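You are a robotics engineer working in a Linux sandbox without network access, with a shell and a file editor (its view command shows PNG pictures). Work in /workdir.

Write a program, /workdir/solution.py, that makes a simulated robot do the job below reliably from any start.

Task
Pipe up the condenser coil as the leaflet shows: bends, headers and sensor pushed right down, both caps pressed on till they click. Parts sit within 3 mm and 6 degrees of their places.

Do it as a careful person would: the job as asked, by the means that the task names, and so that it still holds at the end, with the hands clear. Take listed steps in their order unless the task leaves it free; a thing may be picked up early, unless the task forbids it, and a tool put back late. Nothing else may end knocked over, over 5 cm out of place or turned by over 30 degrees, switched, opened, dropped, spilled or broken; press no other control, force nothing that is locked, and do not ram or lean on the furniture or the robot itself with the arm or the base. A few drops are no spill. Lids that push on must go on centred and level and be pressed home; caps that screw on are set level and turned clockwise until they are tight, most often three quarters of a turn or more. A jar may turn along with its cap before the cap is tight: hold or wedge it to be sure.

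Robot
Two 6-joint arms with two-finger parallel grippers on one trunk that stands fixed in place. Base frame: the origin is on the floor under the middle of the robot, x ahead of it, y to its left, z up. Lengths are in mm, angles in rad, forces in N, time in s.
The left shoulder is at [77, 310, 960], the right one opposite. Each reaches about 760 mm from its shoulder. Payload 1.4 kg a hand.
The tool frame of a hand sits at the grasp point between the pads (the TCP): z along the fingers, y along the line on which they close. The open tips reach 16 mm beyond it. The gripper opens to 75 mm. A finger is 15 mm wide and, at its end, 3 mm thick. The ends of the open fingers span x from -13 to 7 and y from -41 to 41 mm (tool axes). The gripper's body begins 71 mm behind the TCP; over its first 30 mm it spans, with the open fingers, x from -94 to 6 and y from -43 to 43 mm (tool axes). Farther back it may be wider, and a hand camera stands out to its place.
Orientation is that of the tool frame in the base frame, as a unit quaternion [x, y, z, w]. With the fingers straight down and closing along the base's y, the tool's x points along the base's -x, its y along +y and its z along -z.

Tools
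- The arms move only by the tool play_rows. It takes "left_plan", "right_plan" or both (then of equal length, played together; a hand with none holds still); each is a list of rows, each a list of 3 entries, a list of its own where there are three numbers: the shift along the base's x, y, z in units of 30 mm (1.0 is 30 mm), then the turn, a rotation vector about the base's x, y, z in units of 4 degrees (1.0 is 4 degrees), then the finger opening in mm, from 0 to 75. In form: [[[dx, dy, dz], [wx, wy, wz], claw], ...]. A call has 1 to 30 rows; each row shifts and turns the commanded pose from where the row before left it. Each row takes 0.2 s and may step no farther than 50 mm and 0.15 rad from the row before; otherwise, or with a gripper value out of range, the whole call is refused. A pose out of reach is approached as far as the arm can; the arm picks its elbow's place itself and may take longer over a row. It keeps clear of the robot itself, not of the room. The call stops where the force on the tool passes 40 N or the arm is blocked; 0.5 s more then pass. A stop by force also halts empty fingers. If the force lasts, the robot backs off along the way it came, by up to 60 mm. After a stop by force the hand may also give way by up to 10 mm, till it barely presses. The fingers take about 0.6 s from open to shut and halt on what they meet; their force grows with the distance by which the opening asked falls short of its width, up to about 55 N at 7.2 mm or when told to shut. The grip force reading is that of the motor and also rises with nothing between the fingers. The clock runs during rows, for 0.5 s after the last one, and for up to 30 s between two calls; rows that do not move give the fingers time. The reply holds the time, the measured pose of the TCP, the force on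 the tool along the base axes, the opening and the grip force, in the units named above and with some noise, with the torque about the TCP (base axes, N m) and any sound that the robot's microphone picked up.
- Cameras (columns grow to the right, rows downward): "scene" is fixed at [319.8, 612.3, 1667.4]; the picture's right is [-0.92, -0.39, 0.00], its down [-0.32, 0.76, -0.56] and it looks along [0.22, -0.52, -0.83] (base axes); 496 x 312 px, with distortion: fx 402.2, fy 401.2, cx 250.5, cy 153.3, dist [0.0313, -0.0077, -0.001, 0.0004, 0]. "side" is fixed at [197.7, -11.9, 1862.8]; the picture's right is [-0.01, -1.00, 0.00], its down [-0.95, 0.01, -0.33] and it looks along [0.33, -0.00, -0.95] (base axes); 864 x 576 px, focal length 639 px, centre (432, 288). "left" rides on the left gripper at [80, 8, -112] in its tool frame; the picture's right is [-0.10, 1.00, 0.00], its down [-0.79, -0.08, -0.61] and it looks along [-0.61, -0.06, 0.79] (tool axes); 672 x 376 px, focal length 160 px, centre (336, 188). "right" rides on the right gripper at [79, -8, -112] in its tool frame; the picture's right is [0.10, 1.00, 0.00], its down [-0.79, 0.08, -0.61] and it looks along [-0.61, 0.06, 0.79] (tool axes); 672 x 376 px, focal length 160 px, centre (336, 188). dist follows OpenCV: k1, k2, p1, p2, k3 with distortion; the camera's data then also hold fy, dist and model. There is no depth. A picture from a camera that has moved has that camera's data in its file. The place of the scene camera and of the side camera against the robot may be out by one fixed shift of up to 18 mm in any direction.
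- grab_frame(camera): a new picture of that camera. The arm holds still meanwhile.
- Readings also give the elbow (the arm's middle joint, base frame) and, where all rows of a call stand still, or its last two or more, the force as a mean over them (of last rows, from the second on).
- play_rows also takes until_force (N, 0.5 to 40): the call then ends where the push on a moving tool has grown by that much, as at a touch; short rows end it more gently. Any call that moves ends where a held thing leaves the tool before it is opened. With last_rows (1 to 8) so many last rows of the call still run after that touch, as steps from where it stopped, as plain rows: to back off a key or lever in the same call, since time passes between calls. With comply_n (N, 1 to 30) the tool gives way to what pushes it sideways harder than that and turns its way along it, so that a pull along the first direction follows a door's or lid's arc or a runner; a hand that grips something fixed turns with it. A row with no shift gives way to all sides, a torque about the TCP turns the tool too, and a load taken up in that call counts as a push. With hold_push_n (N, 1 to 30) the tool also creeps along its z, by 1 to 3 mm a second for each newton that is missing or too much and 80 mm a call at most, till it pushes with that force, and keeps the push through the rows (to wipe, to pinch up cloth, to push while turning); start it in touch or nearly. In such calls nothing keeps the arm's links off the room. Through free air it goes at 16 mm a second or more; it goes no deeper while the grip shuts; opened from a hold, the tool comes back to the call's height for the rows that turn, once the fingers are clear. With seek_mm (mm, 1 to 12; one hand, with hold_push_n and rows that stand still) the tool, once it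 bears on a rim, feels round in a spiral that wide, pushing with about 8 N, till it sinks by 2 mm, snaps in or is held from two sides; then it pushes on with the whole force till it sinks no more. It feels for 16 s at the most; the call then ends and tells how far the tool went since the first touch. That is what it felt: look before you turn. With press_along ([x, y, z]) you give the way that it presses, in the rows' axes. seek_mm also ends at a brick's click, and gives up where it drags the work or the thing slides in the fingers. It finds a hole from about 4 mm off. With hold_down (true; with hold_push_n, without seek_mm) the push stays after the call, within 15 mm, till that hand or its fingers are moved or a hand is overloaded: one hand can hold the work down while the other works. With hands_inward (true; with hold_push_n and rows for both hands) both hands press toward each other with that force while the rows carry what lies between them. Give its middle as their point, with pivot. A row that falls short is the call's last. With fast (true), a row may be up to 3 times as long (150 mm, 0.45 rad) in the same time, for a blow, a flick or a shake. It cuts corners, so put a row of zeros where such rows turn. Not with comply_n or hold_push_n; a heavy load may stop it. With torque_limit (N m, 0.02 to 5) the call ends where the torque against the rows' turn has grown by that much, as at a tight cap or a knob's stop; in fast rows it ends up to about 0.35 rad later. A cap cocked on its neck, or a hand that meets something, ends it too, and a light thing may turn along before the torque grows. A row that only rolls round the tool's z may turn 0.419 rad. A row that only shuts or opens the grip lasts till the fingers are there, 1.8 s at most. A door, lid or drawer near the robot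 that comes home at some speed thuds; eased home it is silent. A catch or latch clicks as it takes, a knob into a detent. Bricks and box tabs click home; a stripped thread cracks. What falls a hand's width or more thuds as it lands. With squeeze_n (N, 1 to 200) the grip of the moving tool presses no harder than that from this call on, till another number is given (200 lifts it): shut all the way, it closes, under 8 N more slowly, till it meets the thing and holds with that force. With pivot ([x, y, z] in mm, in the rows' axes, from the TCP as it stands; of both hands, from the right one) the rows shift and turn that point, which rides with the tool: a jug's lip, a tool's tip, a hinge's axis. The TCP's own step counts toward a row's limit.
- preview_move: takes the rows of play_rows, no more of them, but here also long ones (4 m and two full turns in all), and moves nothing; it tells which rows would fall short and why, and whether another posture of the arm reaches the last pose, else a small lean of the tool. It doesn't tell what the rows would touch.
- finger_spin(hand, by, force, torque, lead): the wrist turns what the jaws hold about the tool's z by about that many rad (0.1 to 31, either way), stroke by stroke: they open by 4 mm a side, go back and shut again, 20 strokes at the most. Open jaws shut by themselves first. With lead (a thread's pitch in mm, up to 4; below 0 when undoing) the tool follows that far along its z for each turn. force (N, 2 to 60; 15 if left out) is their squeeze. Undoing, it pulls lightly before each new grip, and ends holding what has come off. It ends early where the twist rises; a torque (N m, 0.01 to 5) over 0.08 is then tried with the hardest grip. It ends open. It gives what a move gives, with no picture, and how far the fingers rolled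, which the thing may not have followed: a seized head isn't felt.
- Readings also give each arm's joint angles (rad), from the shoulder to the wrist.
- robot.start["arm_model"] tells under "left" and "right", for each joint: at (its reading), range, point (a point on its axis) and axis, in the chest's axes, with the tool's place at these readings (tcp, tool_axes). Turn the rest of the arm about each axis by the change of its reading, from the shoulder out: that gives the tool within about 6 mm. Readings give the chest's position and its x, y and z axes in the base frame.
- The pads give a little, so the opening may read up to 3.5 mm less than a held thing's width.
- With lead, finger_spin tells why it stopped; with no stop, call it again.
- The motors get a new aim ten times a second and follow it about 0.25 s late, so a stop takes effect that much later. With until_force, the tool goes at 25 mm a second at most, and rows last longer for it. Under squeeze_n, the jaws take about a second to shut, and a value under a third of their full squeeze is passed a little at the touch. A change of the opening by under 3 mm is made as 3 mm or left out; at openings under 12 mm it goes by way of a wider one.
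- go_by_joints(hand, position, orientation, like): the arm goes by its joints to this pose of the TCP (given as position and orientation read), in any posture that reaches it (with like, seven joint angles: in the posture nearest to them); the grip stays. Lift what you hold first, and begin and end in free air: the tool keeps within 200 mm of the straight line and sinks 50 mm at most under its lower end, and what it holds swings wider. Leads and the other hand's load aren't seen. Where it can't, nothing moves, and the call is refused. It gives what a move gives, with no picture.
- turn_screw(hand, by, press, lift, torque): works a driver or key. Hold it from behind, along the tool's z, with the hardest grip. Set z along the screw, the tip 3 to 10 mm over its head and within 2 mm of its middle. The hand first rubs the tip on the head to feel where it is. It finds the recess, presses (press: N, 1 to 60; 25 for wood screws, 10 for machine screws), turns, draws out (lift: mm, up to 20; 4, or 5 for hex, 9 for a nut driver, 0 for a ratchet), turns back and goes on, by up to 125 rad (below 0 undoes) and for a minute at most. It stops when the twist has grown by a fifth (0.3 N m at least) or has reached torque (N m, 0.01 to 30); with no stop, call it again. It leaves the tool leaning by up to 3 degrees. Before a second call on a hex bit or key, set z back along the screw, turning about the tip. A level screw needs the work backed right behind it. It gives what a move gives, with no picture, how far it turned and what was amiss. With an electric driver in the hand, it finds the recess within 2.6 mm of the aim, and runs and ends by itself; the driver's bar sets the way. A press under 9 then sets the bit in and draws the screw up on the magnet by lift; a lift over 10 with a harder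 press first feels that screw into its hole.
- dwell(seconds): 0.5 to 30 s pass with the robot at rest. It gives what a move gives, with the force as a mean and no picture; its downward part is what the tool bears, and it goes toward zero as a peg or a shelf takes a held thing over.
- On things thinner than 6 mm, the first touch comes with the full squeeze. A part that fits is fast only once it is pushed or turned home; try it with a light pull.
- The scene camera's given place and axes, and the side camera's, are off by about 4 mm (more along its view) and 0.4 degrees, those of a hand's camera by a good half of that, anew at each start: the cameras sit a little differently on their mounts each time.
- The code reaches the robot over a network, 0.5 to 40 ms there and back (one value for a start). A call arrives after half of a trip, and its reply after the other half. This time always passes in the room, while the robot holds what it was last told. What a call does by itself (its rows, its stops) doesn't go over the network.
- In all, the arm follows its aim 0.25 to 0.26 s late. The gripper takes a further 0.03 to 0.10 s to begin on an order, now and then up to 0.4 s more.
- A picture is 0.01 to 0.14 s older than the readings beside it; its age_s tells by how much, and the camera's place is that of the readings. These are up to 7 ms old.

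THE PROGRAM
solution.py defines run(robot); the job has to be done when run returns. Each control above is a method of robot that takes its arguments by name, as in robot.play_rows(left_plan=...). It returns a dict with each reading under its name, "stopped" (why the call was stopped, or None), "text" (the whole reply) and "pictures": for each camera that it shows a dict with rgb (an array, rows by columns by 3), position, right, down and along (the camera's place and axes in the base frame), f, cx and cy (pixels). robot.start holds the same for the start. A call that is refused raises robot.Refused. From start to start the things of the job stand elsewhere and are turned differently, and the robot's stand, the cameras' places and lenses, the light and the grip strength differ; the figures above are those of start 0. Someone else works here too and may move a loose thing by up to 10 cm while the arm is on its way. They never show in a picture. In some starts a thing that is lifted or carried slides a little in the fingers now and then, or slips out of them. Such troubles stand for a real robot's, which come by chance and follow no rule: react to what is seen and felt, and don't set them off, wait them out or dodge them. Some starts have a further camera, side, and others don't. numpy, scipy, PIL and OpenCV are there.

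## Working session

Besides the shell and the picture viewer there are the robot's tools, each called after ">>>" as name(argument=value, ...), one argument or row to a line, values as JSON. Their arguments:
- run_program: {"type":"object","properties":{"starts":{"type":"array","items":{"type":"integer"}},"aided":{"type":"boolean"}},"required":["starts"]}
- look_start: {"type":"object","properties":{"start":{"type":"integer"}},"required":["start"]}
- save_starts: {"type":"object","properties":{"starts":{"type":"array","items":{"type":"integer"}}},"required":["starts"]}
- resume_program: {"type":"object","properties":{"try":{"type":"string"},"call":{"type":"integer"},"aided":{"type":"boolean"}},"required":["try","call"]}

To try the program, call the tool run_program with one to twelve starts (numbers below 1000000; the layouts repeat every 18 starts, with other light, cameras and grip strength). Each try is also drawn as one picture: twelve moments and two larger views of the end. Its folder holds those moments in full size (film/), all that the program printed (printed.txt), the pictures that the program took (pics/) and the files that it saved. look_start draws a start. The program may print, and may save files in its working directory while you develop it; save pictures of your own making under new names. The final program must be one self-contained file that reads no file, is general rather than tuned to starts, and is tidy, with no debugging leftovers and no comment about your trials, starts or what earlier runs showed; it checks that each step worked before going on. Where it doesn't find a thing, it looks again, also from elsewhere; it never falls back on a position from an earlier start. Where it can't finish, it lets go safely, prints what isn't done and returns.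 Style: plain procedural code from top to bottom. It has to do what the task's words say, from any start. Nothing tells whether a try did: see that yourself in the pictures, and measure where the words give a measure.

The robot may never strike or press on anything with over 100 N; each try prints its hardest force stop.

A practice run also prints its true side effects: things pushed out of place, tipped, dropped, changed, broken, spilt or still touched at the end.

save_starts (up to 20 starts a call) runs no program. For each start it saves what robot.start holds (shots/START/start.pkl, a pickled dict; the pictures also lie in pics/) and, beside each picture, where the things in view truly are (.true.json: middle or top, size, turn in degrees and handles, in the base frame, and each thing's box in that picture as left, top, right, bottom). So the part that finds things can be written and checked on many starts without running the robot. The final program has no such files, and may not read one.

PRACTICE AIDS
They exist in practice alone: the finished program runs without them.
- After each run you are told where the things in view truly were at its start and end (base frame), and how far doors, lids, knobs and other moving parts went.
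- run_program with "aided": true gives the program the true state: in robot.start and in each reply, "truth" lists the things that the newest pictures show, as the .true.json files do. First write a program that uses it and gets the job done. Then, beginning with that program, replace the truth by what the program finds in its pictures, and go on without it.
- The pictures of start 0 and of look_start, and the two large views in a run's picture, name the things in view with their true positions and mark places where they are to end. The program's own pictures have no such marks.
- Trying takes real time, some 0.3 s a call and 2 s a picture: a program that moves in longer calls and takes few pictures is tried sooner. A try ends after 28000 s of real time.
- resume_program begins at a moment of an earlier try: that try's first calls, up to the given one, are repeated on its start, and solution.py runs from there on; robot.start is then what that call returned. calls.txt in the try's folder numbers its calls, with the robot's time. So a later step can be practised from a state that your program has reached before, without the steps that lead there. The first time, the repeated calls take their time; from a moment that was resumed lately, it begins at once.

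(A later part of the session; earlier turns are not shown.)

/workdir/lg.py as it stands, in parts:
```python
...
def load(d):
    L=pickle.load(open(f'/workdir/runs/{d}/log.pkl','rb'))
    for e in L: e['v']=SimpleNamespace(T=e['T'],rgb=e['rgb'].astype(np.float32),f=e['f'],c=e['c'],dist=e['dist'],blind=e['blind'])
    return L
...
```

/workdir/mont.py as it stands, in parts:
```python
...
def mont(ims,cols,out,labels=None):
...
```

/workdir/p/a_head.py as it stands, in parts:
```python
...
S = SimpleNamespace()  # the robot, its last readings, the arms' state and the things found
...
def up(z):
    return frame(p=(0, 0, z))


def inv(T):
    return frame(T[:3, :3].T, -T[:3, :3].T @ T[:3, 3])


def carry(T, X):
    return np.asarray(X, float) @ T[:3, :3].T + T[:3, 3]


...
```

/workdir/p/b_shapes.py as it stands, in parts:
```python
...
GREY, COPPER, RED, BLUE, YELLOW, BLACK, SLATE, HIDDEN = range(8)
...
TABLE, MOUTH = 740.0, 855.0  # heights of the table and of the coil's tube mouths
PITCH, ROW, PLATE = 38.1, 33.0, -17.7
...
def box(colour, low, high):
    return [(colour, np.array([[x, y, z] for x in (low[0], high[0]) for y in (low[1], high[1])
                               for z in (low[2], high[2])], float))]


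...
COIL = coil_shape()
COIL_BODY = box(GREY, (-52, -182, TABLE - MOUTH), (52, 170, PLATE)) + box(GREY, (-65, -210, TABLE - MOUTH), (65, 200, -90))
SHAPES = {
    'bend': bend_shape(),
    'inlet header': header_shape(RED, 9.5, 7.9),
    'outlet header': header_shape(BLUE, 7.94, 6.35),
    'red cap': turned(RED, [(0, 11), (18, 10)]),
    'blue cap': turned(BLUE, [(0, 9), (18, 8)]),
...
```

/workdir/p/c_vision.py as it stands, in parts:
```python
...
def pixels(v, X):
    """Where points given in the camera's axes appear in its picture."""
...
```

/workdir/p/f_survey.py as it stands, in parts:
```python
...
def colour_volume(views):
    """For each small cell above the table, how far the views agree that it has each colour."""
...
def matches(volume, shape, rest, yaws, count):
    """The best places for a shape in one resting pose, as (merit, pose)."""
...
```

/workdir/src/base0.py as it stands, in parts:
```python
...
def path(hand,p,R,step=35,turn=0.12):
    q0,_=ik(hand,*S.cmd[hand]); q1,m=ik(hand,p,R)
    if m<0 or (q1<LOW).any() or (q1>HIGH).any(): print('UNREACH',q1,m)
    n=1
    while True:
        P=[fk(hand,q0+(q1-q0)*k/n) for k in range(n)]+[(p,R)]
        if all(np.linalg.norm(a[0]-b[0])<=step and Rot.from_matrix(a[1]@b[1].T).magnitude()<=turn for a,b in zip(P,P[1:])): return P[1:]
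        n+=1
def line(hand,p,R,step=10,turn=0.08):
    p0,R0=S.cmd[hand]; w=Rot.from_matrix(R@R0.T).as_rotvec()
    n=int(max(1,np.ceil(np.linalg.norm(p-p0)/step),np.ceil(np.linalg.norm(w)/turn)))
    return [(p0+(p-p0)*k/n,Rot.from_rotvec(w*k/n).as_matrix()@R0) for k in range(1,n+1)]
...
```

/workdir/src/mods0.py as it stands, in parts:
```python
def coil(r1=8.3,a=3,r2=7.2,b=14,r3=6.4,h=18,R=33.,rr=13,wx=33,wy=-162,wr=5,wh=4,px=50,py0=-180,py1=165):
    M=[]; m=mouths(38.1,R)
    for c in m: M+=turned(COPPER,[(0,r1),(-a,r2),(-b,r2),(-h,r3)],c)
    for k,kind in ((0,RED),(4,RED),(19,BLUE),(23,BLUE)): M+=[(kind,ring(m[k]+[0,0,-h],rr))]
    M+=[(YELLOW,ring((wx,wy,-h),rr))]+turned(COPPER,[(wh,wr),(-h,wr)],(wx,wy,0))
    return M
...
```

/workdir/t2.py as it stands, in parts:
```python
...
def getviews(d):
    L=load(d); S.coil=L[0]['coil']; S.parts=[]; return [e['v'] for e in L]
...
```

```bash
cd /workdir; cat p/f_survey.py p/g_grasp.py p/x_dev.py p/x_lib.py p/x6.py p/x7.py
```

```text
# ---------------------------------------------------------------- finding the things

STEP = 4.0
AXES = [np.arange(290, 860, STEP), np.arange(-560, 600, STEP), np.arange(TABLE + 4, 842, STEP)]


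def survey_poses(hand):
    """Three views of the coil, which show how the arm errs, and three of the table."""
    (x, y), s = S.coil[:2, 3], SIDE[hand]
    return [pointing(x - 110, y + s * 110, 960, -s * 20, 35), pointing(x - 60, y + s * 90, 950, -s * 15, 45, 80),
            pointing(x - 90, y + s * 60, 950, -s * 20, 45, -70), pointing(490, y / 2 + s * 110, 980, -s * 15, 26),
            pointing(600, y + s * 330, 950, 0, 40), pointing(420, y / 2 + s * 330, 1000, 0, 18)]


def fixed_views():
    """Pictures from the fixed cameras, each placed by how it sees the coil."""
    views = []
    for name in [name for name in ('scene', 'side') if name in S.robot.start['pictures']]:
        v = view(S.robot.grab_frame(camera=name)['pictures'][name])
        A = adjoint(inv(S.coil) @ v.T)
        start = spot_coil(v, S.coil[:3, 3], (18, 18, 0), [yaw_of(S.coil)])
        found = fit([v], COIL, start, A @ spread(6, 6, 8, 0.4, 0.4, 0.4) @ A.T, (2, 1.5, 1.5), standing(), S.coil)
        v.T = S.coil @ inv(found.T) @ v.T
        views.append(v)
    return views


def tour():
    views = []
    for hand in SIDE:
        for T in survey_poses(hand):
            travel(hand, T, 75)
            views.append(look(hand))
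        travel(hand, rest_pose(hand))
    return views + fixed_views()


def colour_volume(views):
    """For each small cell above the table, how far the views agree that it has each colour."""
    cells = np.stack(np.meshgrid(*AXES, indexing='ij'), -1).astype(np.float32)
    total, weight = np.zeros(cells.shape[:3] + (SLATE + 1,), np.float32), np.full(cells.shape[:3], 0.3, np.float32)
    known = moved(COIL + COIL_BODY, S.coil) + [piece for part in S.parts if part.done for piece in moved(part.shape, part.T)]
    for v in views:
        free = (paint(v, known, np.eye(4), [], 1)[0] == 0).astype(np.float32)
        free[[0, -1]] = free[:, [0, -1]] = 0
        C = carry(inv(v.T), cells).astype(np.float32)
        uv = pixels(v, C)
        trust = sample(cv2.erode(free, np.ones((5, 5))), uv) * (C[..., 2] > 20) / (1 + (C[..., 2] / v.f[0] / 2.5) ** 4)
        total[..., :4] += trust[..., None] * sample(np.ascontiguousarray(likeness(v)[..., :4]), uv)
        total[..., 4:] += trust[..., None] * sample(np.ascontiguousarray(likeness(v)[..., 4:]), uv)
        weight += trust
    return total / weight[..., None]


def skeleton(shape):
    """Coloured points along the middle of a shape, and points beside it that should lack that colour."""
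    inner, outer = [], []
    for colour, X in shape:
        a, b = X[:len(X) // 2].mean(0), X[len(X) // 2:].mean(0)
        count = int(round(np.linalg.norm(b - a) / 6))
        for t in (np.arange(count) + 0.5) / max(count, 1) if colour not in (GREY, BLACK) else ():
            inner.append((colour, a + (b - a) * t))
            outer += [(colour, p) for p in ring(inner[-1][1], np.linalg.norm(X[0] - a) + 9, (b - a) / np.linalg.norm(b - a), 6)]
    return inner, outer


def matches(volume, shape, rest, yaws, count):
    """The best places for a shape in one resting pose, as (merit, pose)."""
    inner, outer = skeleton(shape)
    pad, (nx, ny) = 28, volume.shape[:2]
    padded = np.pad(np.moveaxis(volume, (2, 3), (1, 0)), ((0, 0), (0, 0), (pad, pad), (pad, pad)))
    merits = []
    for yaw in yaws:
        merit = np.zeros((nx, ny), np.float32)
        for marks, sign in ((inner, 1), (outer, -0.7)):
            cells = np.round((carry(at(0, 0, -AXES[2][0], yaw) @ rest, [p for _, p in marks])) / STEP).astype(int)
            used = [(colour, *cell) for (colour, _), cell in zip(marks, cells) if 0 <= cell[2] < len(AXES[2])]
            for colour, i, j, k in used:
                merit += sign / len(used) * padded[colour, k, pad + i:pad + i + nx, pad + j:pad + j + ny]
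        merits.append(merit)
    best, which = np.max(merits, 0), np.argmax(merits, 0)
    peaks = np.argwhere((best == cv2.dilate(best, np.ones((9, 9)))) & (best > 0.15))
    return sorted(((best[i, j], at(AXES[0][i], AXES[1][j], 0, yaws[which[i, j]]) @ rest) for i, j in peaks), key=lambda m: -m[0])[:count]


# ---------------------------------------------------------------- choosing a grasp

TIP = np.array([3.0, 0, 16])  # the corner of the fingertips that is lowest when the camera is underneath
PAD = np.array([-4.0, 0, 7])  # the middle of the pads' ends


def grasp(R, spot, point, width, cost=0.0):
    """The tool turned by R in a part's axes, with a point of the tool at a spot of the part."""
    return SimpleNamespace(T=frame(R, np.subtract(spot, R @ point)), width=width, cost=cost)


def pinches(bearings, tilts, height, width, cost=0.0):
    """Grasps of something upright, with a level closing axis and the fingertips at that height."""
    return [grasp(pointing(0, 0, 0, b, t)[:3, :3], (0, 0, height), TIP, width, cost + 0.2 * abs(t - 35))
            for b in bearings for t in tilts]


def tube_grasps(spots, cants, leans, width):
    """Grasps of a tube along x, with the closing axis canted round the tube and the fingers leaning along it."""
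    return [grasp(turn('z', side) @ turn('x', np.radians(a)) @ turn('y', np.radians(180 - b)), spot, PAD, width,
                  0.15 * np.hypot(a, b) + 0.1 * abs(spot[0]))
            for spot in spots for a in cants for b in leans for side in (0, np.pi)]


def header_grasps(r, stub):
    spots = [(x, 0, 60) for x in (-55, -35, 35, 55)]
    return (pinches(range(0, 360, 6), range(20, 70, 4), 75, 2 * stub)
            + tube_grasps(spots, range(-48, 49, 6), range(-30, 61, 6), 2 * r))


GRASPS = {
    'bend': pinches((90, -90), range(14, 60, 2), 13, 50.8) + tube_grasps([(0, 0, 36.65)], [0], range(-30, 64, 3), 12.7),
    'inlet header': header_grasps(9.5, 7.9),
    'outlet header': header_grasps(7.94, 6.35),
    'red cap': pinches(range(0, 360, 5), range(10, 60, 2), 5, 22),
    'blue cap': pinches(range(0, 360, 5), range(10, 60, 2), 5, 18),
    'sensor': pinches(range(0, 360, 5), range(10, 66, 3), 29, 16),
}
TURNS = {'bend': (0, 180), 'inlet header': (0, 180), 'outlet header': (0, 180)}  # the rest is round


def fitness(hand, poses, maps, opening, lifts=(0, 20)):
    """How well tool poses suit an arm, by its reach and by the room round the fingers; far below 0 if not at all."""
    reach = np.min([margin(hand, up(z) @ poses) for z in lifts], 0)
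    wrist = poses[:, :3, 3] + poses[:, :3, :3] @ [-OFFSET, 0, -HAND]
    merit = np.full(len(poses), -1000.0)
    ok = (reach > 2) & (wrist[:, 1] * SIDE[hand] > -80)
    gaps = clearance(maps, poses[ok], gripper_points(opening))
    merit[ok] = np.interp(reach[ok], [2, 8, 20], [0, 20, 30]) + np.interp(gaps, [-5, 0, 2, 4, 8], [-1000, -25, 0, 15, 22])
    return merit


def plan(parts, seat):
    """The best part, hand and grasp for a seat, and the way round in which the part is to sit there."""
    kind, options = parts[0].kind, []
    grasps = GRASPS[kind]
    poses, widths, costs = (np.array([getattr(g, name) for g in grasps]) for name in ('T', 'width', 'cost'))
    before, after = relief(), relief(extra=moved(parts[0].shape, seat))
    for hand in SIDE:
        def rate(T, maps, useful):
            merit = np.full(len(grasps), -1000.0)
            for width in set(widths[useful]):
                some = useful & (widths == width)
                merit[some] = fitness(hand, T @ poses[some], maps, width + CLEAR)
            return merit
        for part in parts:
            taking = rate(part.T, before, np.ones(len(grasps), bool))
            for angle in TURNS.get(kind, range(0, 360, 10)):
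                target = seat @ at(0, 0, 0, angle)
                merit = taking + rate(target, after, taking > -100) - costs + 15 * part.loose
                best = merit.argmax()
                options.append(SimpleNamespace(merit=merit[best], part=part, hand=hand, grasp=grasps[best], target=target))
    best = max(options, key=lambda option: option.merit)
    return best if best.merit > -100 else None


CLEAR = 16  # how much wider than a part the fingers open


import pickle, time
np.set_printoptions(precision=2, suppress=True, linewidth=200)
LOG=[]
def deg(v): return np.r_[v[:3],np.degrees(v[3:])]
def keep(tag,v,**k):
    LOG.append(dict(tag=tag,T=v.T,rgb=v.rgb.astype(np.uint8),f=v.f,c=v.c,dist=v.dist,blind=v.blind,coil=S.coil,parts=[(p.kind,p.T) for p in S.parts],time=S.reading['time'],**k))
def dump(): pickle.dump(LOG,open('log.pkl','wb'))
def truth(name,near=None):
    t=[a for a in S.truth if name in a['name']]
    if near is not None: t=[min(t,key=lambda a:np.linalg.norm(np.array(a['centre'])-near))]
    return t
def note(*a): print('   ',*[round(float(x),2) if isinstance(x,(float,np.floating)) else x for x in a])
def seat(a, b, depth=11):
    d = MOUTHS[b] - MOUTHS[a]
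    return at(*((MOUTHS[a] + MOUTHS[b]) / 2)[:2], -depth, np.degrees(np.arctan2(d[1], d[0])))


def setup(robot):
    S.robot, S.reading, S.arms, S.parts, S.fixtures = robot, robot.start, {}, [], []
    for hand in SIDE: set_up_arm(hand)
    v = view(robot.start['pictures']['scene'])
    T = spot_coil(v, np.array([640, 25, MOUTH]), (150, 225, 0), range(-12, 13, 4))
    S.coil = fit([v], COIL, T, spread(10, 10, .1, .01, .01, 3), (2, 1.5, 1.5)).T
    S.fixtures = box(GREY, (S.coil[0,3] + 95, -300, TABLE), (1000, 400, 1000))
    for hand in SIDE: travel(hand, rest_pose(hand))
    for hand, s in SIDE.items():
        x, y = S.coil[:2, 3]
        for T in (pointing(x - 110, y + s * 110, 960, -s * 20, 35), pointing(x - 60, y + s * 90, 950, -s * 15, 45, 80), pointing(x - 90, y + s * 60, 950, -s * 20, 45, -70)):
            travel(hand, T); v = look(hand); keep('cal', v)
        print(hand, v.anchored, np.degrees(S.arms[hand].model[:6]), deg(S.arms[hand].model[6:12]), deg(S.arms[hand].model[12:]))
        travel(hand, rest_pose(hand))
    off = np.mean([S.arms[h].model[6:9] for h in SIDE], 0) * [1, 1, 0]; S.off=off
    for t in robot.start['truth']:
        for key, kind in (('coil bend', 'bend'), ('inlet', 'inlet header'), ('outlet', 'outlet header'), ('red', 'red cap'), ('blue', 'blue cap'), ('yellow', 'sensor')):
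            if key in t['name']:
                S.parts.append(SimpleNamespace(kind=kind, shape=SHAPES[kind], T=at(t['centre'][0]+off[0], t['centre'][1]+off[1], t['foot_top_z'][0], t['yaw']), done=False, loose=t['foot_top_z'][0]<742))

KEY={'bend':'coil bend','inlet header':'inlet','outlet header':'outlet','red cap':'red','blue cap':'blue','sensor':'yellow'}
def tell(tag,kind,near):
    S.truth=S.robot.grab_frame(camera='scene')['truth']
    if not truth(KEY[kind]): S.truth=S.robot.grab_frame(camera='side')['truth']
    if not truth(KEY[kind]): return
    t=truth(KEY[kind], near - S.off)[0]; print('  ',tag, 'TRUTH',kind, t['centre'], t['yaw'], t['tilt'], t['foot_top_z'])
def sounds(): return [l for l in S.reading['text'].split('\n') if not l.startswith(('left','right','chest','time','truth','stops so'))]
def part_pose(hand): return tool_pose(hand) @ camera_mount(hand) @ S.arms[hand].held.grip
def do(kind,seat_,mouth,forces=(),off=(0,0)):
    parts=[p for p in S.parts if p.kind==kind and not p.done]; o=plan(parts,seat_)
    if not o: print('NO PLAN',kind); return
    hand,part,g=o.hand,o.part,o.grasp; arm=S.arms[hand]
    print('PLAN',kind,hand,round(o.merit),'tilt',round(180-lean_of(g.T)),'cant',round(np.degrees(np.arcsin(g.T[2,1]))),g.T[:3,3],g.width)
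    travel(hand, raised(hand,part.T@g.T,35), g.width+(30 if kind=='sensor' else CLEAR))
    v = look(hand); f = search(v, part.shape, part.T, spread(8, 8, 1, .3, .3, 4), (14, 14, 0), others=standing(part)); keep('pre', v, Tp=f.T,kind=kind)
    note('found', v.anchored, f.score, f.count, deg(untwist(inv(part.T) @ f.T))); part.T = f.T
    settle(hand, up(22)@part.T @ g.T, PAD, 3); settle(hand, part.T @ g.T, PAD, 1.5,trust=.5)
    v = look(hand); f = fit([v], part.shape, part.T, spread(1.5, 1.5, 1, .3, .3, 1), others=standing(part)); keep('pre2', v, Tp=f.T,kind=kind)
    note('found', v.anchored, f.score, f.count, deg(untwist(inv(part.T) @ f.T))); part.T = f.T
    err=inv(tool_pose(hand))@part.T@frame(p=carry(g.T,PAD)); w=set_fingers(hand,0); note('grasp err',w, err[:3,3]-PAD)
    part.grip = inv(camera_mount(hand)) @ frame(p=(0,-err[1,3],0))@ inv(tool_pose(hand)) @ part.T; arm.held = part; part.T = None
    glide(hand, up(25) @ tool_pose(hand))
    depth=mouth-o.target[2,3]
    def goal(z): return at(*off,z+depth)@o.target @ inv(part.grip) @ inv(camera_mount(hand))
    def show(tag): P=part_pose(hand); note(tag,P[:3,3]-(up(depth)@o.target)[:3,3],np.degrees(P[:2,2]),np.array(S.reading[hand+'_contact_force']),*sounds())
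    def regrip():
        v = look(hand); f = fit([v], part.shape, v.T @ part.grip, spread(1, 1, 1, 2, 2, 2), others=standing()+moved(COIL,S.coil)); keep('held', v, Tp=f.T,kind=kind)
        note('held', v.anchored, deg(untwist(arm.drift))[:3], f.score, f.count, deg(untwist(inv(v.T @ part.grip) @ f.T))); part.grip = inv(v.T) @ f.T
    travel(hand, goal(30)); regrip()
    foot = (camera_mount(hand) @ part.grip)[:3, 3]
    settle(hand,goal(16),foot,3); settle(hand,goal(5),foot,1.2,trust=.5)
    for k in range(4):
        regrip(); m=miss(hand,goal(5),foot); show('hover')
        if np.hypot(*m[:2])<1.2: break
        settle(hand,goal(5),foot,1.,trust=.4)
    tell('hover',kind,seat_[:3,3])
    glide(hand,goal(-6),1.5); show('sunk')
    glide(hand,goal(-depth-2),1.5); show('down'); tell('down',kind,seat_[:3,3])
    z=part_pose(hand)[2,3]-mouth; lever=abs(torques(hand,arm.q,[0,0,-1],foot)[3]); note('lever',lever)
    for F in forces:
        if F*lever>1400: break
        st=glide(hand,goal(z),8,F,foot); show('F%d'%F)
        if st: break
    if forces:
        tell('pushed',kind,seat_[:3,3]); keep('in',look(hand),Tp=part_pose(hand),kind=kind)
        if 'cap' in kind:
          for F in (16,20,25,30):
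            g0=joints_for(hand,goal(z)); ld=torques(hand,g0,[0,0,-1],foot)/STIFFNESS; base=g0+ld*1200/lever
            play(hand,steps(hand,commanded(hand),base,10)); way=steps(hand,base,g0+ld*F,140,.4)
            play(hand,way+way[-2::-1]+[base],fast=True); show('thrust%d %d'%(F,len(way))); tell('thrust',kind,seat_[:3,3])
            if any('click' in x for x in sounds()): break
        glide(hand,goal(part_pose(hand)[2,3]-mouth),8); show('relaxed')
    part.T=part_pose(hand); part.done=True; set_fingers(hand,g.width+CLEAR-4); arm.held=None; glide(hand,up(25)@tool_pose(hand)); tell('free',kind,seat_[:3,3])
    v=look(hand); f=fit([v],part.shape,part.T,spread(1,1,4,3,3,1),others=standing(part)+moved(COIL,S.coil)); keep('free',v,Tp=f.T,kind=kind); part.T=f.T
    note('seen',f.score,f.count,f.T[:3,3]-(up(depth)@o.target)[:3,3],np.degrees(f.T[:2,2]))
    travel(hand,rest_pose(hand)); return part
def run(robot):
  setup(robot)
  try:
    H={}
    for kind,pair,r in (('inlet header',(0,4),9.5),('outlet header',(19,23),8)): H[kind]=do(kind,S.coil@seat(*pair,14),MOUTH)
    for (kind,h),pair in zip((('red cap','inlet header'),('blue cap','outlet header')),((0,4),(19,23))):
        if H[h]: T=at(*carry(S.coil@seat(*pair,14),(0,0,96-14))); do(kind,T,T[2,3]+14,(2,4,6,8,10,12)); tell('end',h,T[:3,3])
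    do('sensor',S.coil@at(*WELL)@up(-24),MOUTH+WELL[2],(2,4,6,8))
  finally: dump()
def run(robot):
    S.robot, S.reading, S.arms, S.parts, S.fixtures = robot, robot.start, {}, [], []
    for hand in SIDE: set_up_arm(hand)
    v = view(robot.start['pictures']['scene'])
    T = spot_coil(v, np.array([640, 25, MOUTH]), (150, 225, 0), range(-12, 13, 4))
    S.coil = fit([v], COIL, T, spread(10, 10, .1, .01, .01, 3), (2, 1.5, 1.5)).T
    for hand in SIDE: travel(hand, rest_pose(hand))
    V=tour()
    for v in V: keep('s',v,anchored=getattr(v,'anchored',None))
    print(''.join(str(int(v.anchored)) for v in V[:12]),[S.arms[h].model[6:9].round(1) for h in SIDE]); dump()
```

```bash
cd /workdir; cat lg.py t2.py mont.py t9.py; ls runs | tail -30; ls shots; cat shots/0/pics/*scene*.true.json | head -c 3500
```

```text
import glob,sys
for f in sorted(glob.glob('/workdir/p/[a-w]_*.py')): exec(compile(open(f).read(),f,'exec'))
exec(open('/workdir/p/x_dev.py').read())
from mont import mont
def load(d):
    L=pickle.load(open(f'/workdir/runs/{d}/log.pkl','rb'))
    for e in L: e['v']=SimpleNamespace(T=e['T'],rgb=e['rgb'].astype(np.float32),f=e['f'],c=e['c'],dist=e['dist'],blind=e['blind'])
    return L
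def rect(v,target,width=120,size=(400,320),marks=()):
    T=v.T; z=np.array(target,float)-T[:3,3]; f=size[0]*np.linalg.norm(z)/width; z/=np.linalg.norm(z); x=np.cross(z,(0,0,1)); x/=np.linalg.norm(x); y=np.cross(z,x)
    a,b=np.meshgrid(np.arange(size[0])-size[0]/2+.5,np.arange(size[1])-size[1]/2+.5)
    D=(a[...,None]*x+b[...,None]*y+f*z)@T[:3,:3]
    im=cv2.remap(np.ascontiguousarray(v.rgb[...,::-1]),pixels(v,D).astype(np.float32),None,cv2.INTER_CUBIC).clip(0,255).astype(np.uint8)
    for P,col in marks:
        P=P-T[:3,3]
        for p in P:
            if p@z>10: cv2.circle(im,(int(p@x/(p@z)*f+size[0]/2),int(p@y/(p@z)*f+size[1]/2)),0,col,-1)
    return im
def partview(e,kind='bend',width=120,size=(400,320),coil=True):
    v=e['v']; T=e['Tp']; oth=[x for k,t in e['parts'] if t is not None and np.linalg.norm(t[:3,3]-T[:3,3])>8 for x in moved(SHAPES[k],t)]
    m=[(carry(T,outline(v,SHAPES[kind],T,oth+moved(COIL,e['coil']))[:,:3]),(0,255,0))]
    if coil: m.append((carry(e['coil'],outline(v,COIL,e['coil'],oth+moved(SHAPES[kind],T))[:,:3]),(255,255,0)))
    return rect(v,carry(T,[0,0,15]),width,size,m)
from lg import *
import json,time
def getviews(d):
    L=load(d); S.coil=L[0]['coil']; S.parts=[]; return [e['v'] for e in L]
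if __name__=='__main__':
  ims=[]
  for s in (0,6,13,14):
    V=getviews(f'021_start{s}'); t=time.time(); vol=colour_volume(V); print(time.time()-t)
    im=np.zeros(vol.shape[:2]+(3,))
    for c,col in ((COPPER,(60,130,255)),(RED,(0,0,255)),(BLUE,(255,60,0)),(YELLOW,(0,255,255))): im=np.maximum(im,vol[...,c].max(2)[...,None]**1.5*col)
    im2=np.repeat(vol[:,:,3,SLATE,None],3,2)*255
    for i in (im,im2): ims.append(cv2.resize(i[::-1,::-1].astype(np.uint8),None,fx=2.5,fy=2.5))
  mont(ims,2,'v/a.png')
import sys,cv2,numpy as np
def mont(ims,cols,out,labels=None):
    ims=[cv2.imread(i) if isinstance(i,str) else i for i in ims]
    h=max(i.shape[0] for i in ims); w=max(i.shape[1] for i in ims)
    rows=(len(ims)+cols-1)//cols; M=np.zeros((rows*h,cols*w,3),np.uint8)
    for k,i in enumerate(ims):
        y,x=k//cols*h,k%cols*w; M[y:y+i.shape[0],x:x+i.shape[1]]=i
        if labels: cv2.putText(M,str(labels[k]),(x+4,y+18),0,.6,(0,255,255),2)
    cv2.imwrite(out,M)
s=open('t8.py').read(); exec(s[:s.index('for i in (0')])
np.set_printoptions(precision=2)
names='off base mount play flex'.split(); X=[]; sc=np.r_[.4,.4,.4,[np.radians(.15)]*3]; D=[]
for i in (0,1,5,12,16,17):
  C,OO=pickle.load(open(f'v/cal{i}.pkl','rb'))
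  for h in SIDE:
    O=[o for o in OO if o['h']==h]; K=[cols(o) for o in O]
    y=np.array([untwist(inv(o['Tt'])@C@inv(o['T'])@o['Tt']) for o in O])
    A=np.array([np.hstack([k[n][0] for n in names]) for k in K])/sc[:,None]; pr=np.hstack([np.ones(K[0][n][0].shape[1])*K[0][n][1] for n in names]); D.append((A,y/sc))
mu=np.zeros(len(pr))
for em in range(25):
    X=[];V=[];Rs=[]
    for A,y in D:
        w=np.ones((len(y),1))
        for it in range(6):
            B=(A*w[...,None]).reshape(-1,len(pr)); H=B.T@B+np.diag(pr**-2.); x=np.linalg.solve(H,B.T@(y*w).ravel()+mu/pr**2); r=y-A@x; w=1/np.sqrt(1+(r**2).mean(1,keepdims=True)/2)
        X.append(x); V.append(np.diag(np.linalg.inv(H))); Rs.append(r)
    X=np.array(X); mu[18:]=X.mean(0)[18:]; pr=np.sqrt(((X-mu)**2).mean(0)+np.mean(V,0))
for k,n in enumerate(['off','base','mount','play','flex']): print(n,mu[6*k:6*k+6],pr[6*k:6*k+6],X.mean(0)[6*k:6*k+6])
print(np.median(abs(np.vstack(Rs)),0)*1.48*sc*[1,1,1,57,57,57]); print(X[:,:18])
005_start12
005_start16
005_start17
005_start5
006_start0
006_start17
007_start17
008_start0
009_start0
010_start0
011_start17
012_start0
013_start0
014_start0
015_start0
016_start2
017_start2
018_start2
019_start2
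019_start7
020_start2
020_start7
021_start0
021_start12
021_start13
021_start14
021_start17
021_start3
021_start6
021_start9
0
1
10
11
12
13
14
15
16
17
2
3
4
5
6
7
8
9
{"time_s": 0.0, "things": [{"name": "copper coil bend", "centre": [491.0, 237.0, 761.0], "size": [51.0, 13.0, 43.0], "yaw": -173.0, "tilt": 0, "foot_top_z": [740.0, 783.0], "box": [237, 218, 257, 231]}, {"name": "copper coil bend", "centre": [496.0, 159.0, 766.0], "size": [51.0, 13.0, 43.0], "yaw": -7.0, "tilt": 0, "foot_top_z": [745.0, 788.0], "box": [248, 189, 266, 204]}, {"name": "copper coil bend", "centre": [491.0, 118.0, 766.0], "size": [51.0, 13.0, 43.0], "yaw": -7.0, "tilt": 0, "foot_top_z": [745.0, 788.0], "box": [256, 177, 274, 191]}, {"name": "copper coil bend", "centre": [486.0, 76.0, 766.0], "size": [51.0, 13.0, 43.0], "yaw": -7.0, "tilt": 0, "foot_top_z": [745.0, 788.0], "box": [263, 165, 281, 179]}, {"name": "copper coil bend", "centre": [481.0, 34.0, 766.0], "size": [51.0, 13.0, 43.0], "yaw": -7.0, "tilt": 0, "foot_top_z": [745.0, 788.0], "box": [271, 153, 289, 168]}, {"name": "copper coil bend", "centre": [475.0, -7.0, 766.0], "size": [51.0, 13.0, 43.0], "yaw": -7.0, "tilt": 0, "foot_top_z": [745.0, 788.0], "box": [278, 142, 296, 157]}, {"name": "copper coil bend", "centre": [470.0, -49.0, 766.0], "size": [51.0, 13.0, 43.0], "yaw": -7.0, "tilt": 0, "foot_top_z": [745.0, 788.0], "box": [285, 131, 303, 145]}, {"name": "copper coil bend", "centre": [465.0, -91.0, 766.0], "size": [51.0, 13.0, 43.0], "yaw": -7.0, "tilt": 0, "foot_top_z": [745.0, 788.0], "box": [292, 121, 309, 135]}, {"name": "copper coil bend", "centre": [460.0, -132.0, 766.0], "size": [51.0, 13.0, 43.0], "yaw": -7.0, "tilt": 0, "foot_top_z": [745.0, 788.0], "box": [298, 111, 316, 125]}, {"name": "copper coil bend", "centre":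 [455.0, -174.0, 766.0], "size": [51.0, 13.0, 43.0], "yaw": -7.0, "tilt": 0, "foot_top_z": [745.0, 788.0], "box": [305, 101, 321, 115]}, {"name": "inlet header", "centre": [676.0, 309.0, 793.0], "size": [180.0, 19.0, 96.0], "yaw": 4.0, "tilt": 0, "foot_top_z": [745.0, 841.0], "box": [127, 199, 199, 235]}, {"name": "outlet header", "centre": [655.0, -204.0, 793.0], "size": [180.0, 16.0, 96.0], "yaw": 0.0, "tilt": 0, "foot_top_z": [745.0, 841.0], "box": [226, 62, 283, 93]}, {"name": "yellow coil sensor", "centre": [515.0, -306.0, 767.0], "size": [16.0, 16.0, 54.0], "yaw": -168.0, "tilt": 0, "foot_top_z": [740.0, 794.0], "box": [305, 65, 312, 79]}, {"name": "red header cap", "centre": [538.0, 388.0, 749.0], "size": [22.0, 22.0, 18.0], "yaw": -148.0, "tilt": 0, "foot_top_z": [740.0, 758.0], "box": [197, 269, 207, 282]}, {"name": "blue header cap", "centre": [776.0, -257.0, 749.0], "size": [18.0, 18.0, 18.0], "yaw": -102.0, "tilt": 0, "foot_top_z": [740.0, 758.0], "box": [223, 60, 229, 68]}]}
```

View /workdir/start0/pics/000_side.png

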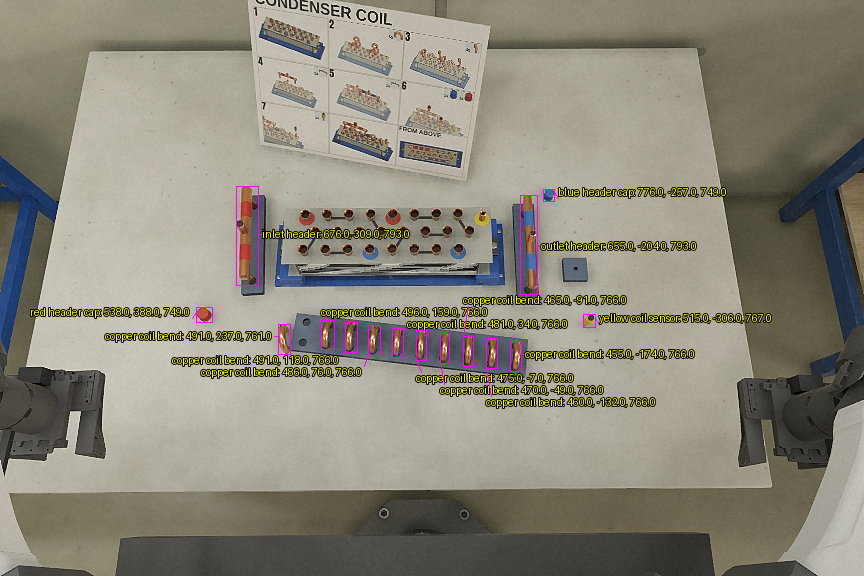

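```bash
cd /workdir; cat > t10.py <<'EOF'
from t2 import *
def gettruth(s):
    out={}
    for f in glob.glob(f'/workdir/shots/{s%18}/pics/*.true.json'):
        for t in json.load(open(f))['things']: out[(t['name'],tuple(t['centre']))]=t
    return list(out.values())
KEY={'bend':'coil bend','inlet header':'inlet','outlet header':'outlet','red cap':'red','blue cap':'blue','sensor':'yellow'}
if __name__=='__main__':
  for s in (0,3,6,9,12,13,14,17):
    V=getviews(f'021_start{s}'); vol=colour_volume(V); tr=gettruth(s)
    print('== start',s,S.coil[:3,3])
    for kind,shape in SHAPES.items():
        t=time.time()
        yaws=range(0,180,10) if kind=='bend' else range(0,180,3) if 'header' in kind else [0]
        M=matches(vol,shape,up(743 if kind=='bend' or 'header' in kind else 740),yaws,13 if kind=='bend' else 3)
        T=[a for a in tr if KEY[kind] in a['name']]
        o=[]
        for m,P in M:
            d=[P[:2,3]-a['centre'][:2] for a in T]; d=min(d,key=np.linalg.norm) if d else np.array([999,999])
            o.append('%.2f%s'%(m,'' if np.linalg.norm(d)<30 else '[%d,%d]'%tuple(P[:2,3])))
        print('  ',kind,len(T),'%.1fs'%(time.time()-t),*o)
EOF
python3 t10.py
```

```text
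== start 0 [650.16  55.86 855.  ]
   bend 10 0.1s 0.72 0.62 0.61 0.60 0.59 0.58 0.57 0.57 0.56 0.56 0.45 0.33[570,-188] 0.32[582,-216]
   inlet header 1 0.7s 0.58 0.46[654,-200] 0.28[598,308]
   outlet header 1 0.6s 0.57 0.45[674,316] 0.29[578,-196]
   red cap 1 0.0s 0.89 0.30[698,336] 0.26[754,340]
   blue cap 1 0.0s 0.70[590,264] 0.63[630,264] 0.58[682,264]
   sensor 1 0.0s 0.83
== start 3 [664.84 -14.08 855.  ]
   bend 10 0.1s 0.66 0.59 0.57 0.57 0.56 0.56 0.54 0.54 0.52 0.50 0.37 0.36 0.36
   inlet header 1 0.8s 0.56 0.44[694,-280] 0.27[646,268]
   outlet header 1 0.8s 0.54 0.44[718,240] 0.26[614,-288]
   red cap 1 0.0s 0.89 0.26[782,236] 0.24[694,256]
   blue cap 1 0.0s 0.81 0.67[642,196] 0.61[610,196]
   sensor 1 0.0s 0.73
== start 6 [662.91   1.73 855.01]
   bend 10 0.1s 0.71 0.61 0.60 0.59 0.59 0.58 0.57 0.56 0.55 0.54 0.42 0.42 0.38[702,296]
   inlet header 1 0.8s 0.58 0.46[674,-252] 0.27[690,284]
   outlet header 1 0.8s 0.56 0.45[762,280] 0.29[598,-252]
   red cap 1 0.1s 0.81 0.40[818,312] 0.27[742,316]
   blue cap 1 0.1s 0.80 0.75[606,208] 0.66[638,208]
   sensor 1 0.0s 0.83
== start 9 [657.32  99.11 855.  ]
   bend 10 0.1s 0.67 0.59 0.58 0.57 0.56 0.56 0.56 0.56 0.55 0.52 0.43 0.41 0.40
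   inlet header 1 0.8s 0.57 0.45[682,-152] 0.27[558,400]
   outlet header 1 0.8s 0.54 0.45[630,412] 0.27[606,-152]
   red cap 1 0.1s 0.81 0.22[758,468] 0.19[654,456]
   blue cap 1 0.1s 0.85 0.71[598,304] 0.64[634,304]
   sensor 1 0.1s 0.83
== start 12 [602.02  44.82 855.  ]
   bend 10 0.1s 0.73 0.71 0.61 0.60 0.59 0.58 0.58 0.58 0.57 0.56 0.37[722,312] 0.33[694,-240] 0.32[574,-236]
   inlet header 1 0.6s 0.57 0.44[634,-228] 0.26[570,372]
   outlet header 1 0.6s 0.54 0.46[642,340] 0.27[558,-224]
   red cap 1 0.0s 0.87 0.24[766,360] 0.24[678,412]
   blue cap 1 0.0s 0.85 0.69[546,252] 0.64[578,252]
   sensor 1 0.0s 0.79
== start 13 [637.52 -49.09 854.99]
   bend 10 0.1s 0.64 0.63 0.61 0.60 0.59 0.59 0.58 0.56 0.56 0.56 0.40[438,-84] 0.39[454,124] 0.34[534,-200]
   inlet header 1 0.6s 0.57 0.46[642,-304] 0.26[562,268]
   outlet header 1 0.5s 0.58 0.44[638,248] 0.26[562,-300]
   red cap 1 0.0s 0.87 0.25[674,296] 0.25[554,-252]
   blue cap 1 0.0s 0.86 0.74[578,156] 0.69[614,156]
   sensor 1 0.0s 0.82
== start 14 [651.14 101.33 854.99]
   bend 10 0.1s 0.75 0.64 0.64 0.60 0.59 0.59 0.59 0.58 0.57 0.55 0.38[454,8] 0.37[462,216] 0.31[594,-148]
   inlet header 1 0.5s 0.54 0.44[678,-172] 0.26[606,348]
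   outlet header 1 0.5s 0.55 0.42[674,360] 0.26[606,-160]
   red cap 1 0.0s 0.77 0.37[718,380] 0.27[854,-124]
   blue cap 1 0.0s 0.86 0.63[594,308] 0.51[710,-188]
   sensor 1 0.0s 0.82
== start 17 [609.73  28.11 855.  ]
   bend 10 0.1s 0.70 0.60 0.60 0.59 0.59 0.58 0.58 0.58 0.58 0.56 0.43 0.43 0.42
   inlet header 1 0.6s 0.56 0.47[642,-240] 0.26[590,368]
   outlet header 1 0.6s 0.58 0.44[666,336] 0.27[566,-248]
   red cap 1 0.0s 0.78 0.28[706,396] 0.27[678,408]
   blue cap 1 0.0s 0.83 0.72[550,236] 0.62[586,236]
   sensor 1 0.0s 0.88
```

```bash
cd /workdir; cat > t11.py <<'EOF'
from t2 import *
def ortho(v,T,z,span=(130,260),k=2):
    a,b=np.meshgrid(np.arange(span[1],-span[1],-1/k),np.arange(span[0],-span[0],-1/k))
    P=carry(T,np.stack([b,a,np.full_like(a,z)],-1)); uv=pixels(v,carry(inv(v.T),P))
    im=cv2.remap(np.ascontiguousarray(v.rgb[...,::-1]),uv.astype(np.float32),None,cv2.INTER_CUBIC).clip(0,255).astype(np.uint8)
    for x in range(-100,101,50): cv2.line(im,(0,int((span[0]-x)*k)),(15,int((span[0]-x)*k)),(0,255,0))
    for y in range(-250,251,50): cv2.line(im,(int((span[1]-y)*k),0),(int((span[1]-y)*k),15),(0,255,0))
    return im
V=getviews('021_start0')
ims=[ortho(V[-1],S.coil,750-855),ortho(V[3],S.coil,750-855),ortho(V[9],S.coil,750-855)]
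mont(ims,1,'v/a.png')
EOF
python3 t11.py
```

```text
(no output)
```

View /workdir/v/a.png

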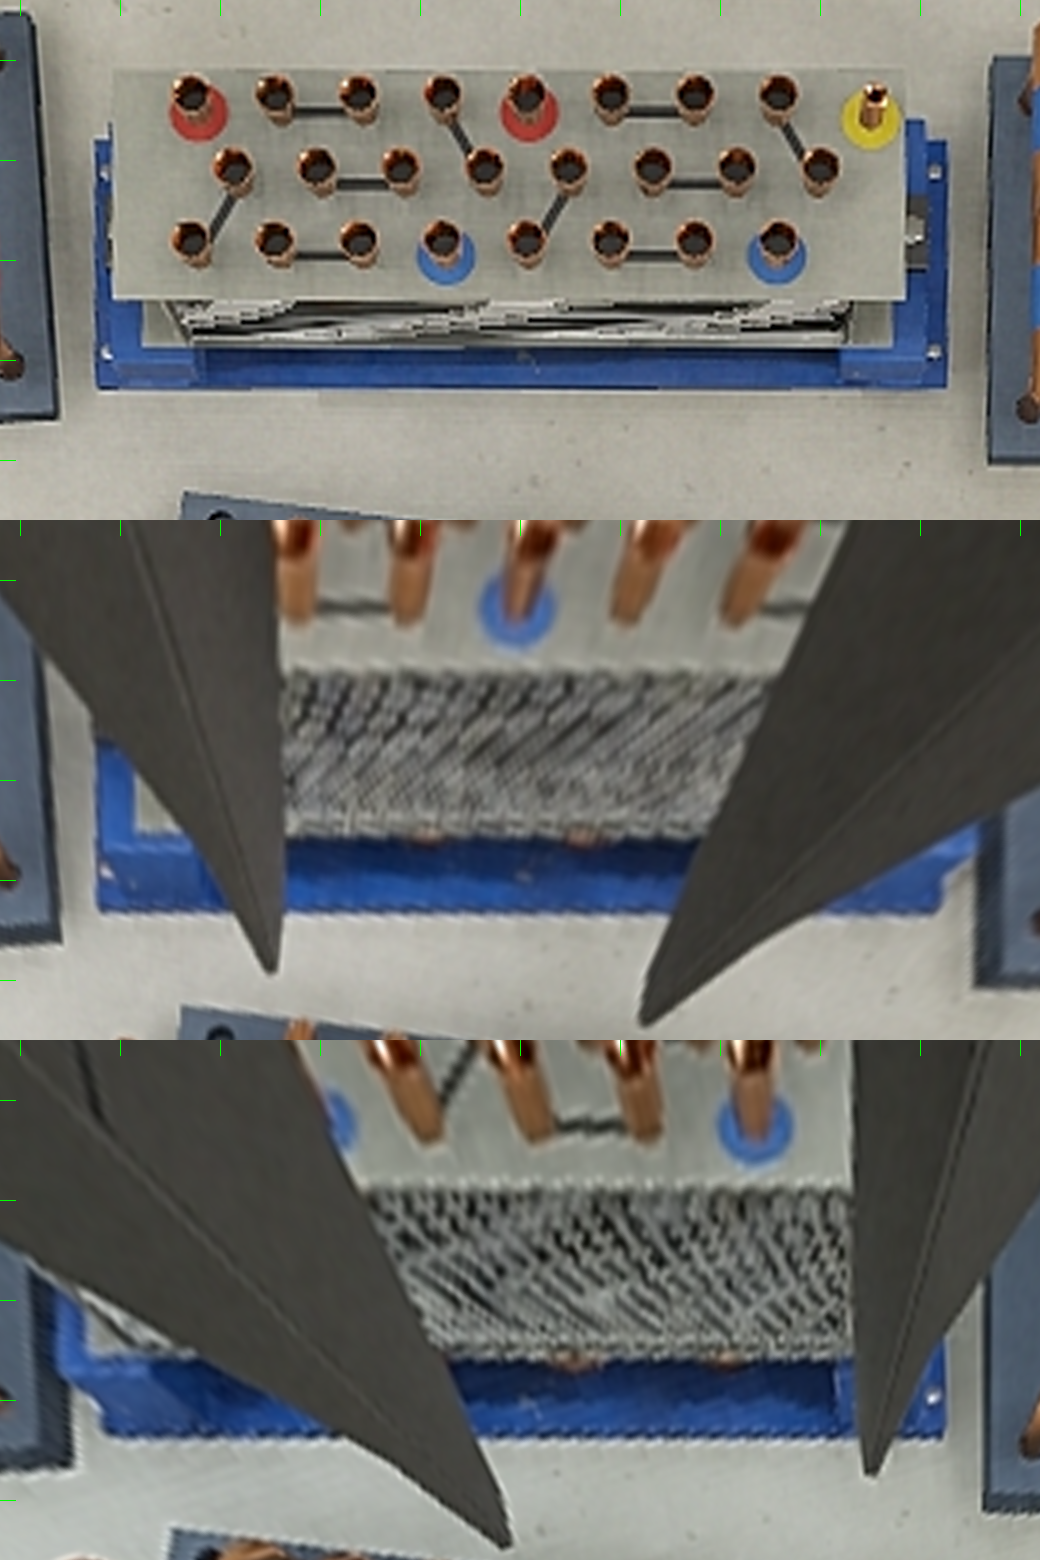

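```bash
cd /workdir; python3 - <<'EOF'
import re
s=open('p/b_shapes.py').read()
old=s[s.index('COIL_BODY ='):s.index('SHAPES = {')]
s=s.replace(old,"""COIL_BODY = [piece for x, y, z in ((53, 183, PLATE), (66, 203, -78), (68, 217, -104))
             for piece in box(GREY, (-x, -y, TABLE - MOUTH), (x, y, z))]
""")
open('p/b_shapes.py','w').write(s)
EOF
cat > t12.py <<'EOF'
from t10 import *
import os
ims=[];lab=[]
for s in range(18):
    tr=gettruth(s)
    print(s,[(t['name'][:4],t['centre'][:2],round(np.hypot(t['centre'][0]-60,abs(t['centre'][1])-300))) for t in tr if 'cap' in t['name']],[ (t['centre'][:2],t['yaw']) for t in tr if t['name'].endswith('header')], os.path.exists(f'shots/{s}/pics/000_side.png'))
    if s in (0,3,4,5,6,7,12,14):
        f=glob.glob(f'shots/{s}/pics/*side.png')
        im=cv2.imread(f[0])[0:400,100:764] if f else cv2.imread(glob.glob(f'shots/{s}/pics/*scene.png')[0])
        ims.append(im); lab.append(s)
mont(ims,3,'v/a.png',lab)
EOF
python3 t12.py
```

```text
0 [('red ', [538.0, 388.0], 486), ('blue', [776.0, -257.0], 717)] [([676.0, 309.0], 4.0), ([655.0, -204.0], 0.0)] True
1 [('red ', [726.0, 407.0], 675), ('blue', [575.0, -410.0], 527)] [([629.0, 277.0], -27.0), ([643.0, -254.0], 2.0)] True
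2 [('red ', [705.0, 344.0], 646), ('blue', [666.0, -418.0], 617)] [([666.0, 281.0], 3.0), ([682.0, -258.0], 0.0)] True
3 [('red ', [561.0, 242.0], 504), ('blue', [765.0, -412.0], 714)] [([708.0, 255.0], -20.0), ([683.0, -265.0], 9.0)] True
4 [('red ', [428.0, 318.0], 368), ('blue', [757.0, -277.0], 697)] [([740.0, 392.0], 6.0), ([656.0, -160.0], -8.0)] True
5 [('red ', [782.0, 357.0], 724), ('blue', [770.0, -311.0], 710)] [([611.0, 305.0], 12.0), ([614.0, -259.0], 2.0)] True
6 [('red ', [754.0, 376.0], 698), ('blue', [671.0, -309.0], 611)] [([752.0, 279.0], -6.0), ([665.0, -255.0], -1.0)] True
7 [('red ', [780.0, 398.0], 727), ('blue', [741.0, -276.0], 681)] [([599.0, 346.0], 24.0), ([742.0, -208.0], -4.0)] True
8 [('red ', [605.0, 312.0], 545), ('blue', [710.0, -333.0], 651)] [([774.0, 341.0], -15.0), ([677.0, -211.0], -1.0)] True
9 [('red ', [704.0, 501.0], 675), ('blue', [490.0, -324.0], 431)] [([626.0, 411.0], 8.0), ([679.0, -152.0], 1.0)] True
10 [('red ', [516.0, 331.0], 457), ('blue', [562.0, -337.0], 503)] [([655.0, 273.0], -7.0), ([718.0, -252.0], 2.0)] True
11 [('red ', [542.0, 383.0], 489), ('blue', [718.0, -301.0], 658)] [([724.0, 366.0], -26.0), ([579.0, -152.0], -4.0)] True
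12 [('red ', [506.0, 346.0], 448), ('blue', [787.0, -323.0], 727)] [([644.0, 346.0], -26.0), ([637.0, -224.0], -2.0)] True
13 [('red ', [577.0, 352.0], 520), ('blue', [725.0, -440.0], 680)] [([654.0, 249.0], -15.0), ([656.0, -303.0], 0.0)] True
14 [('red ', [797.0, 432.0], 749), ('blue', [786.0, -268.0], 727)] [([678.0, 357.0], 7.0), ([679.0, -170.0], -6.0)] True
15 [('red ', [522.0, 416.0], 476), ('blue', [706.0, -257.0], 647)] [([688.0, 376.0], -6.0), ([690.0, -159.0], -1.0)] True
16 [('red ', [727.0, 382.0], 672), ('blue', [521.0, -266.0], 462)] [([626.0, 281.0], 18.0), ([735.0, -272.0], -8.0)] True
17 [('red ', [637.0, 464.0], 600), ('blue', [560.0, -435.0], 518)] [([659.0, 355.0], -29.0), ([635.0, -218.0], 7.0)] True
```

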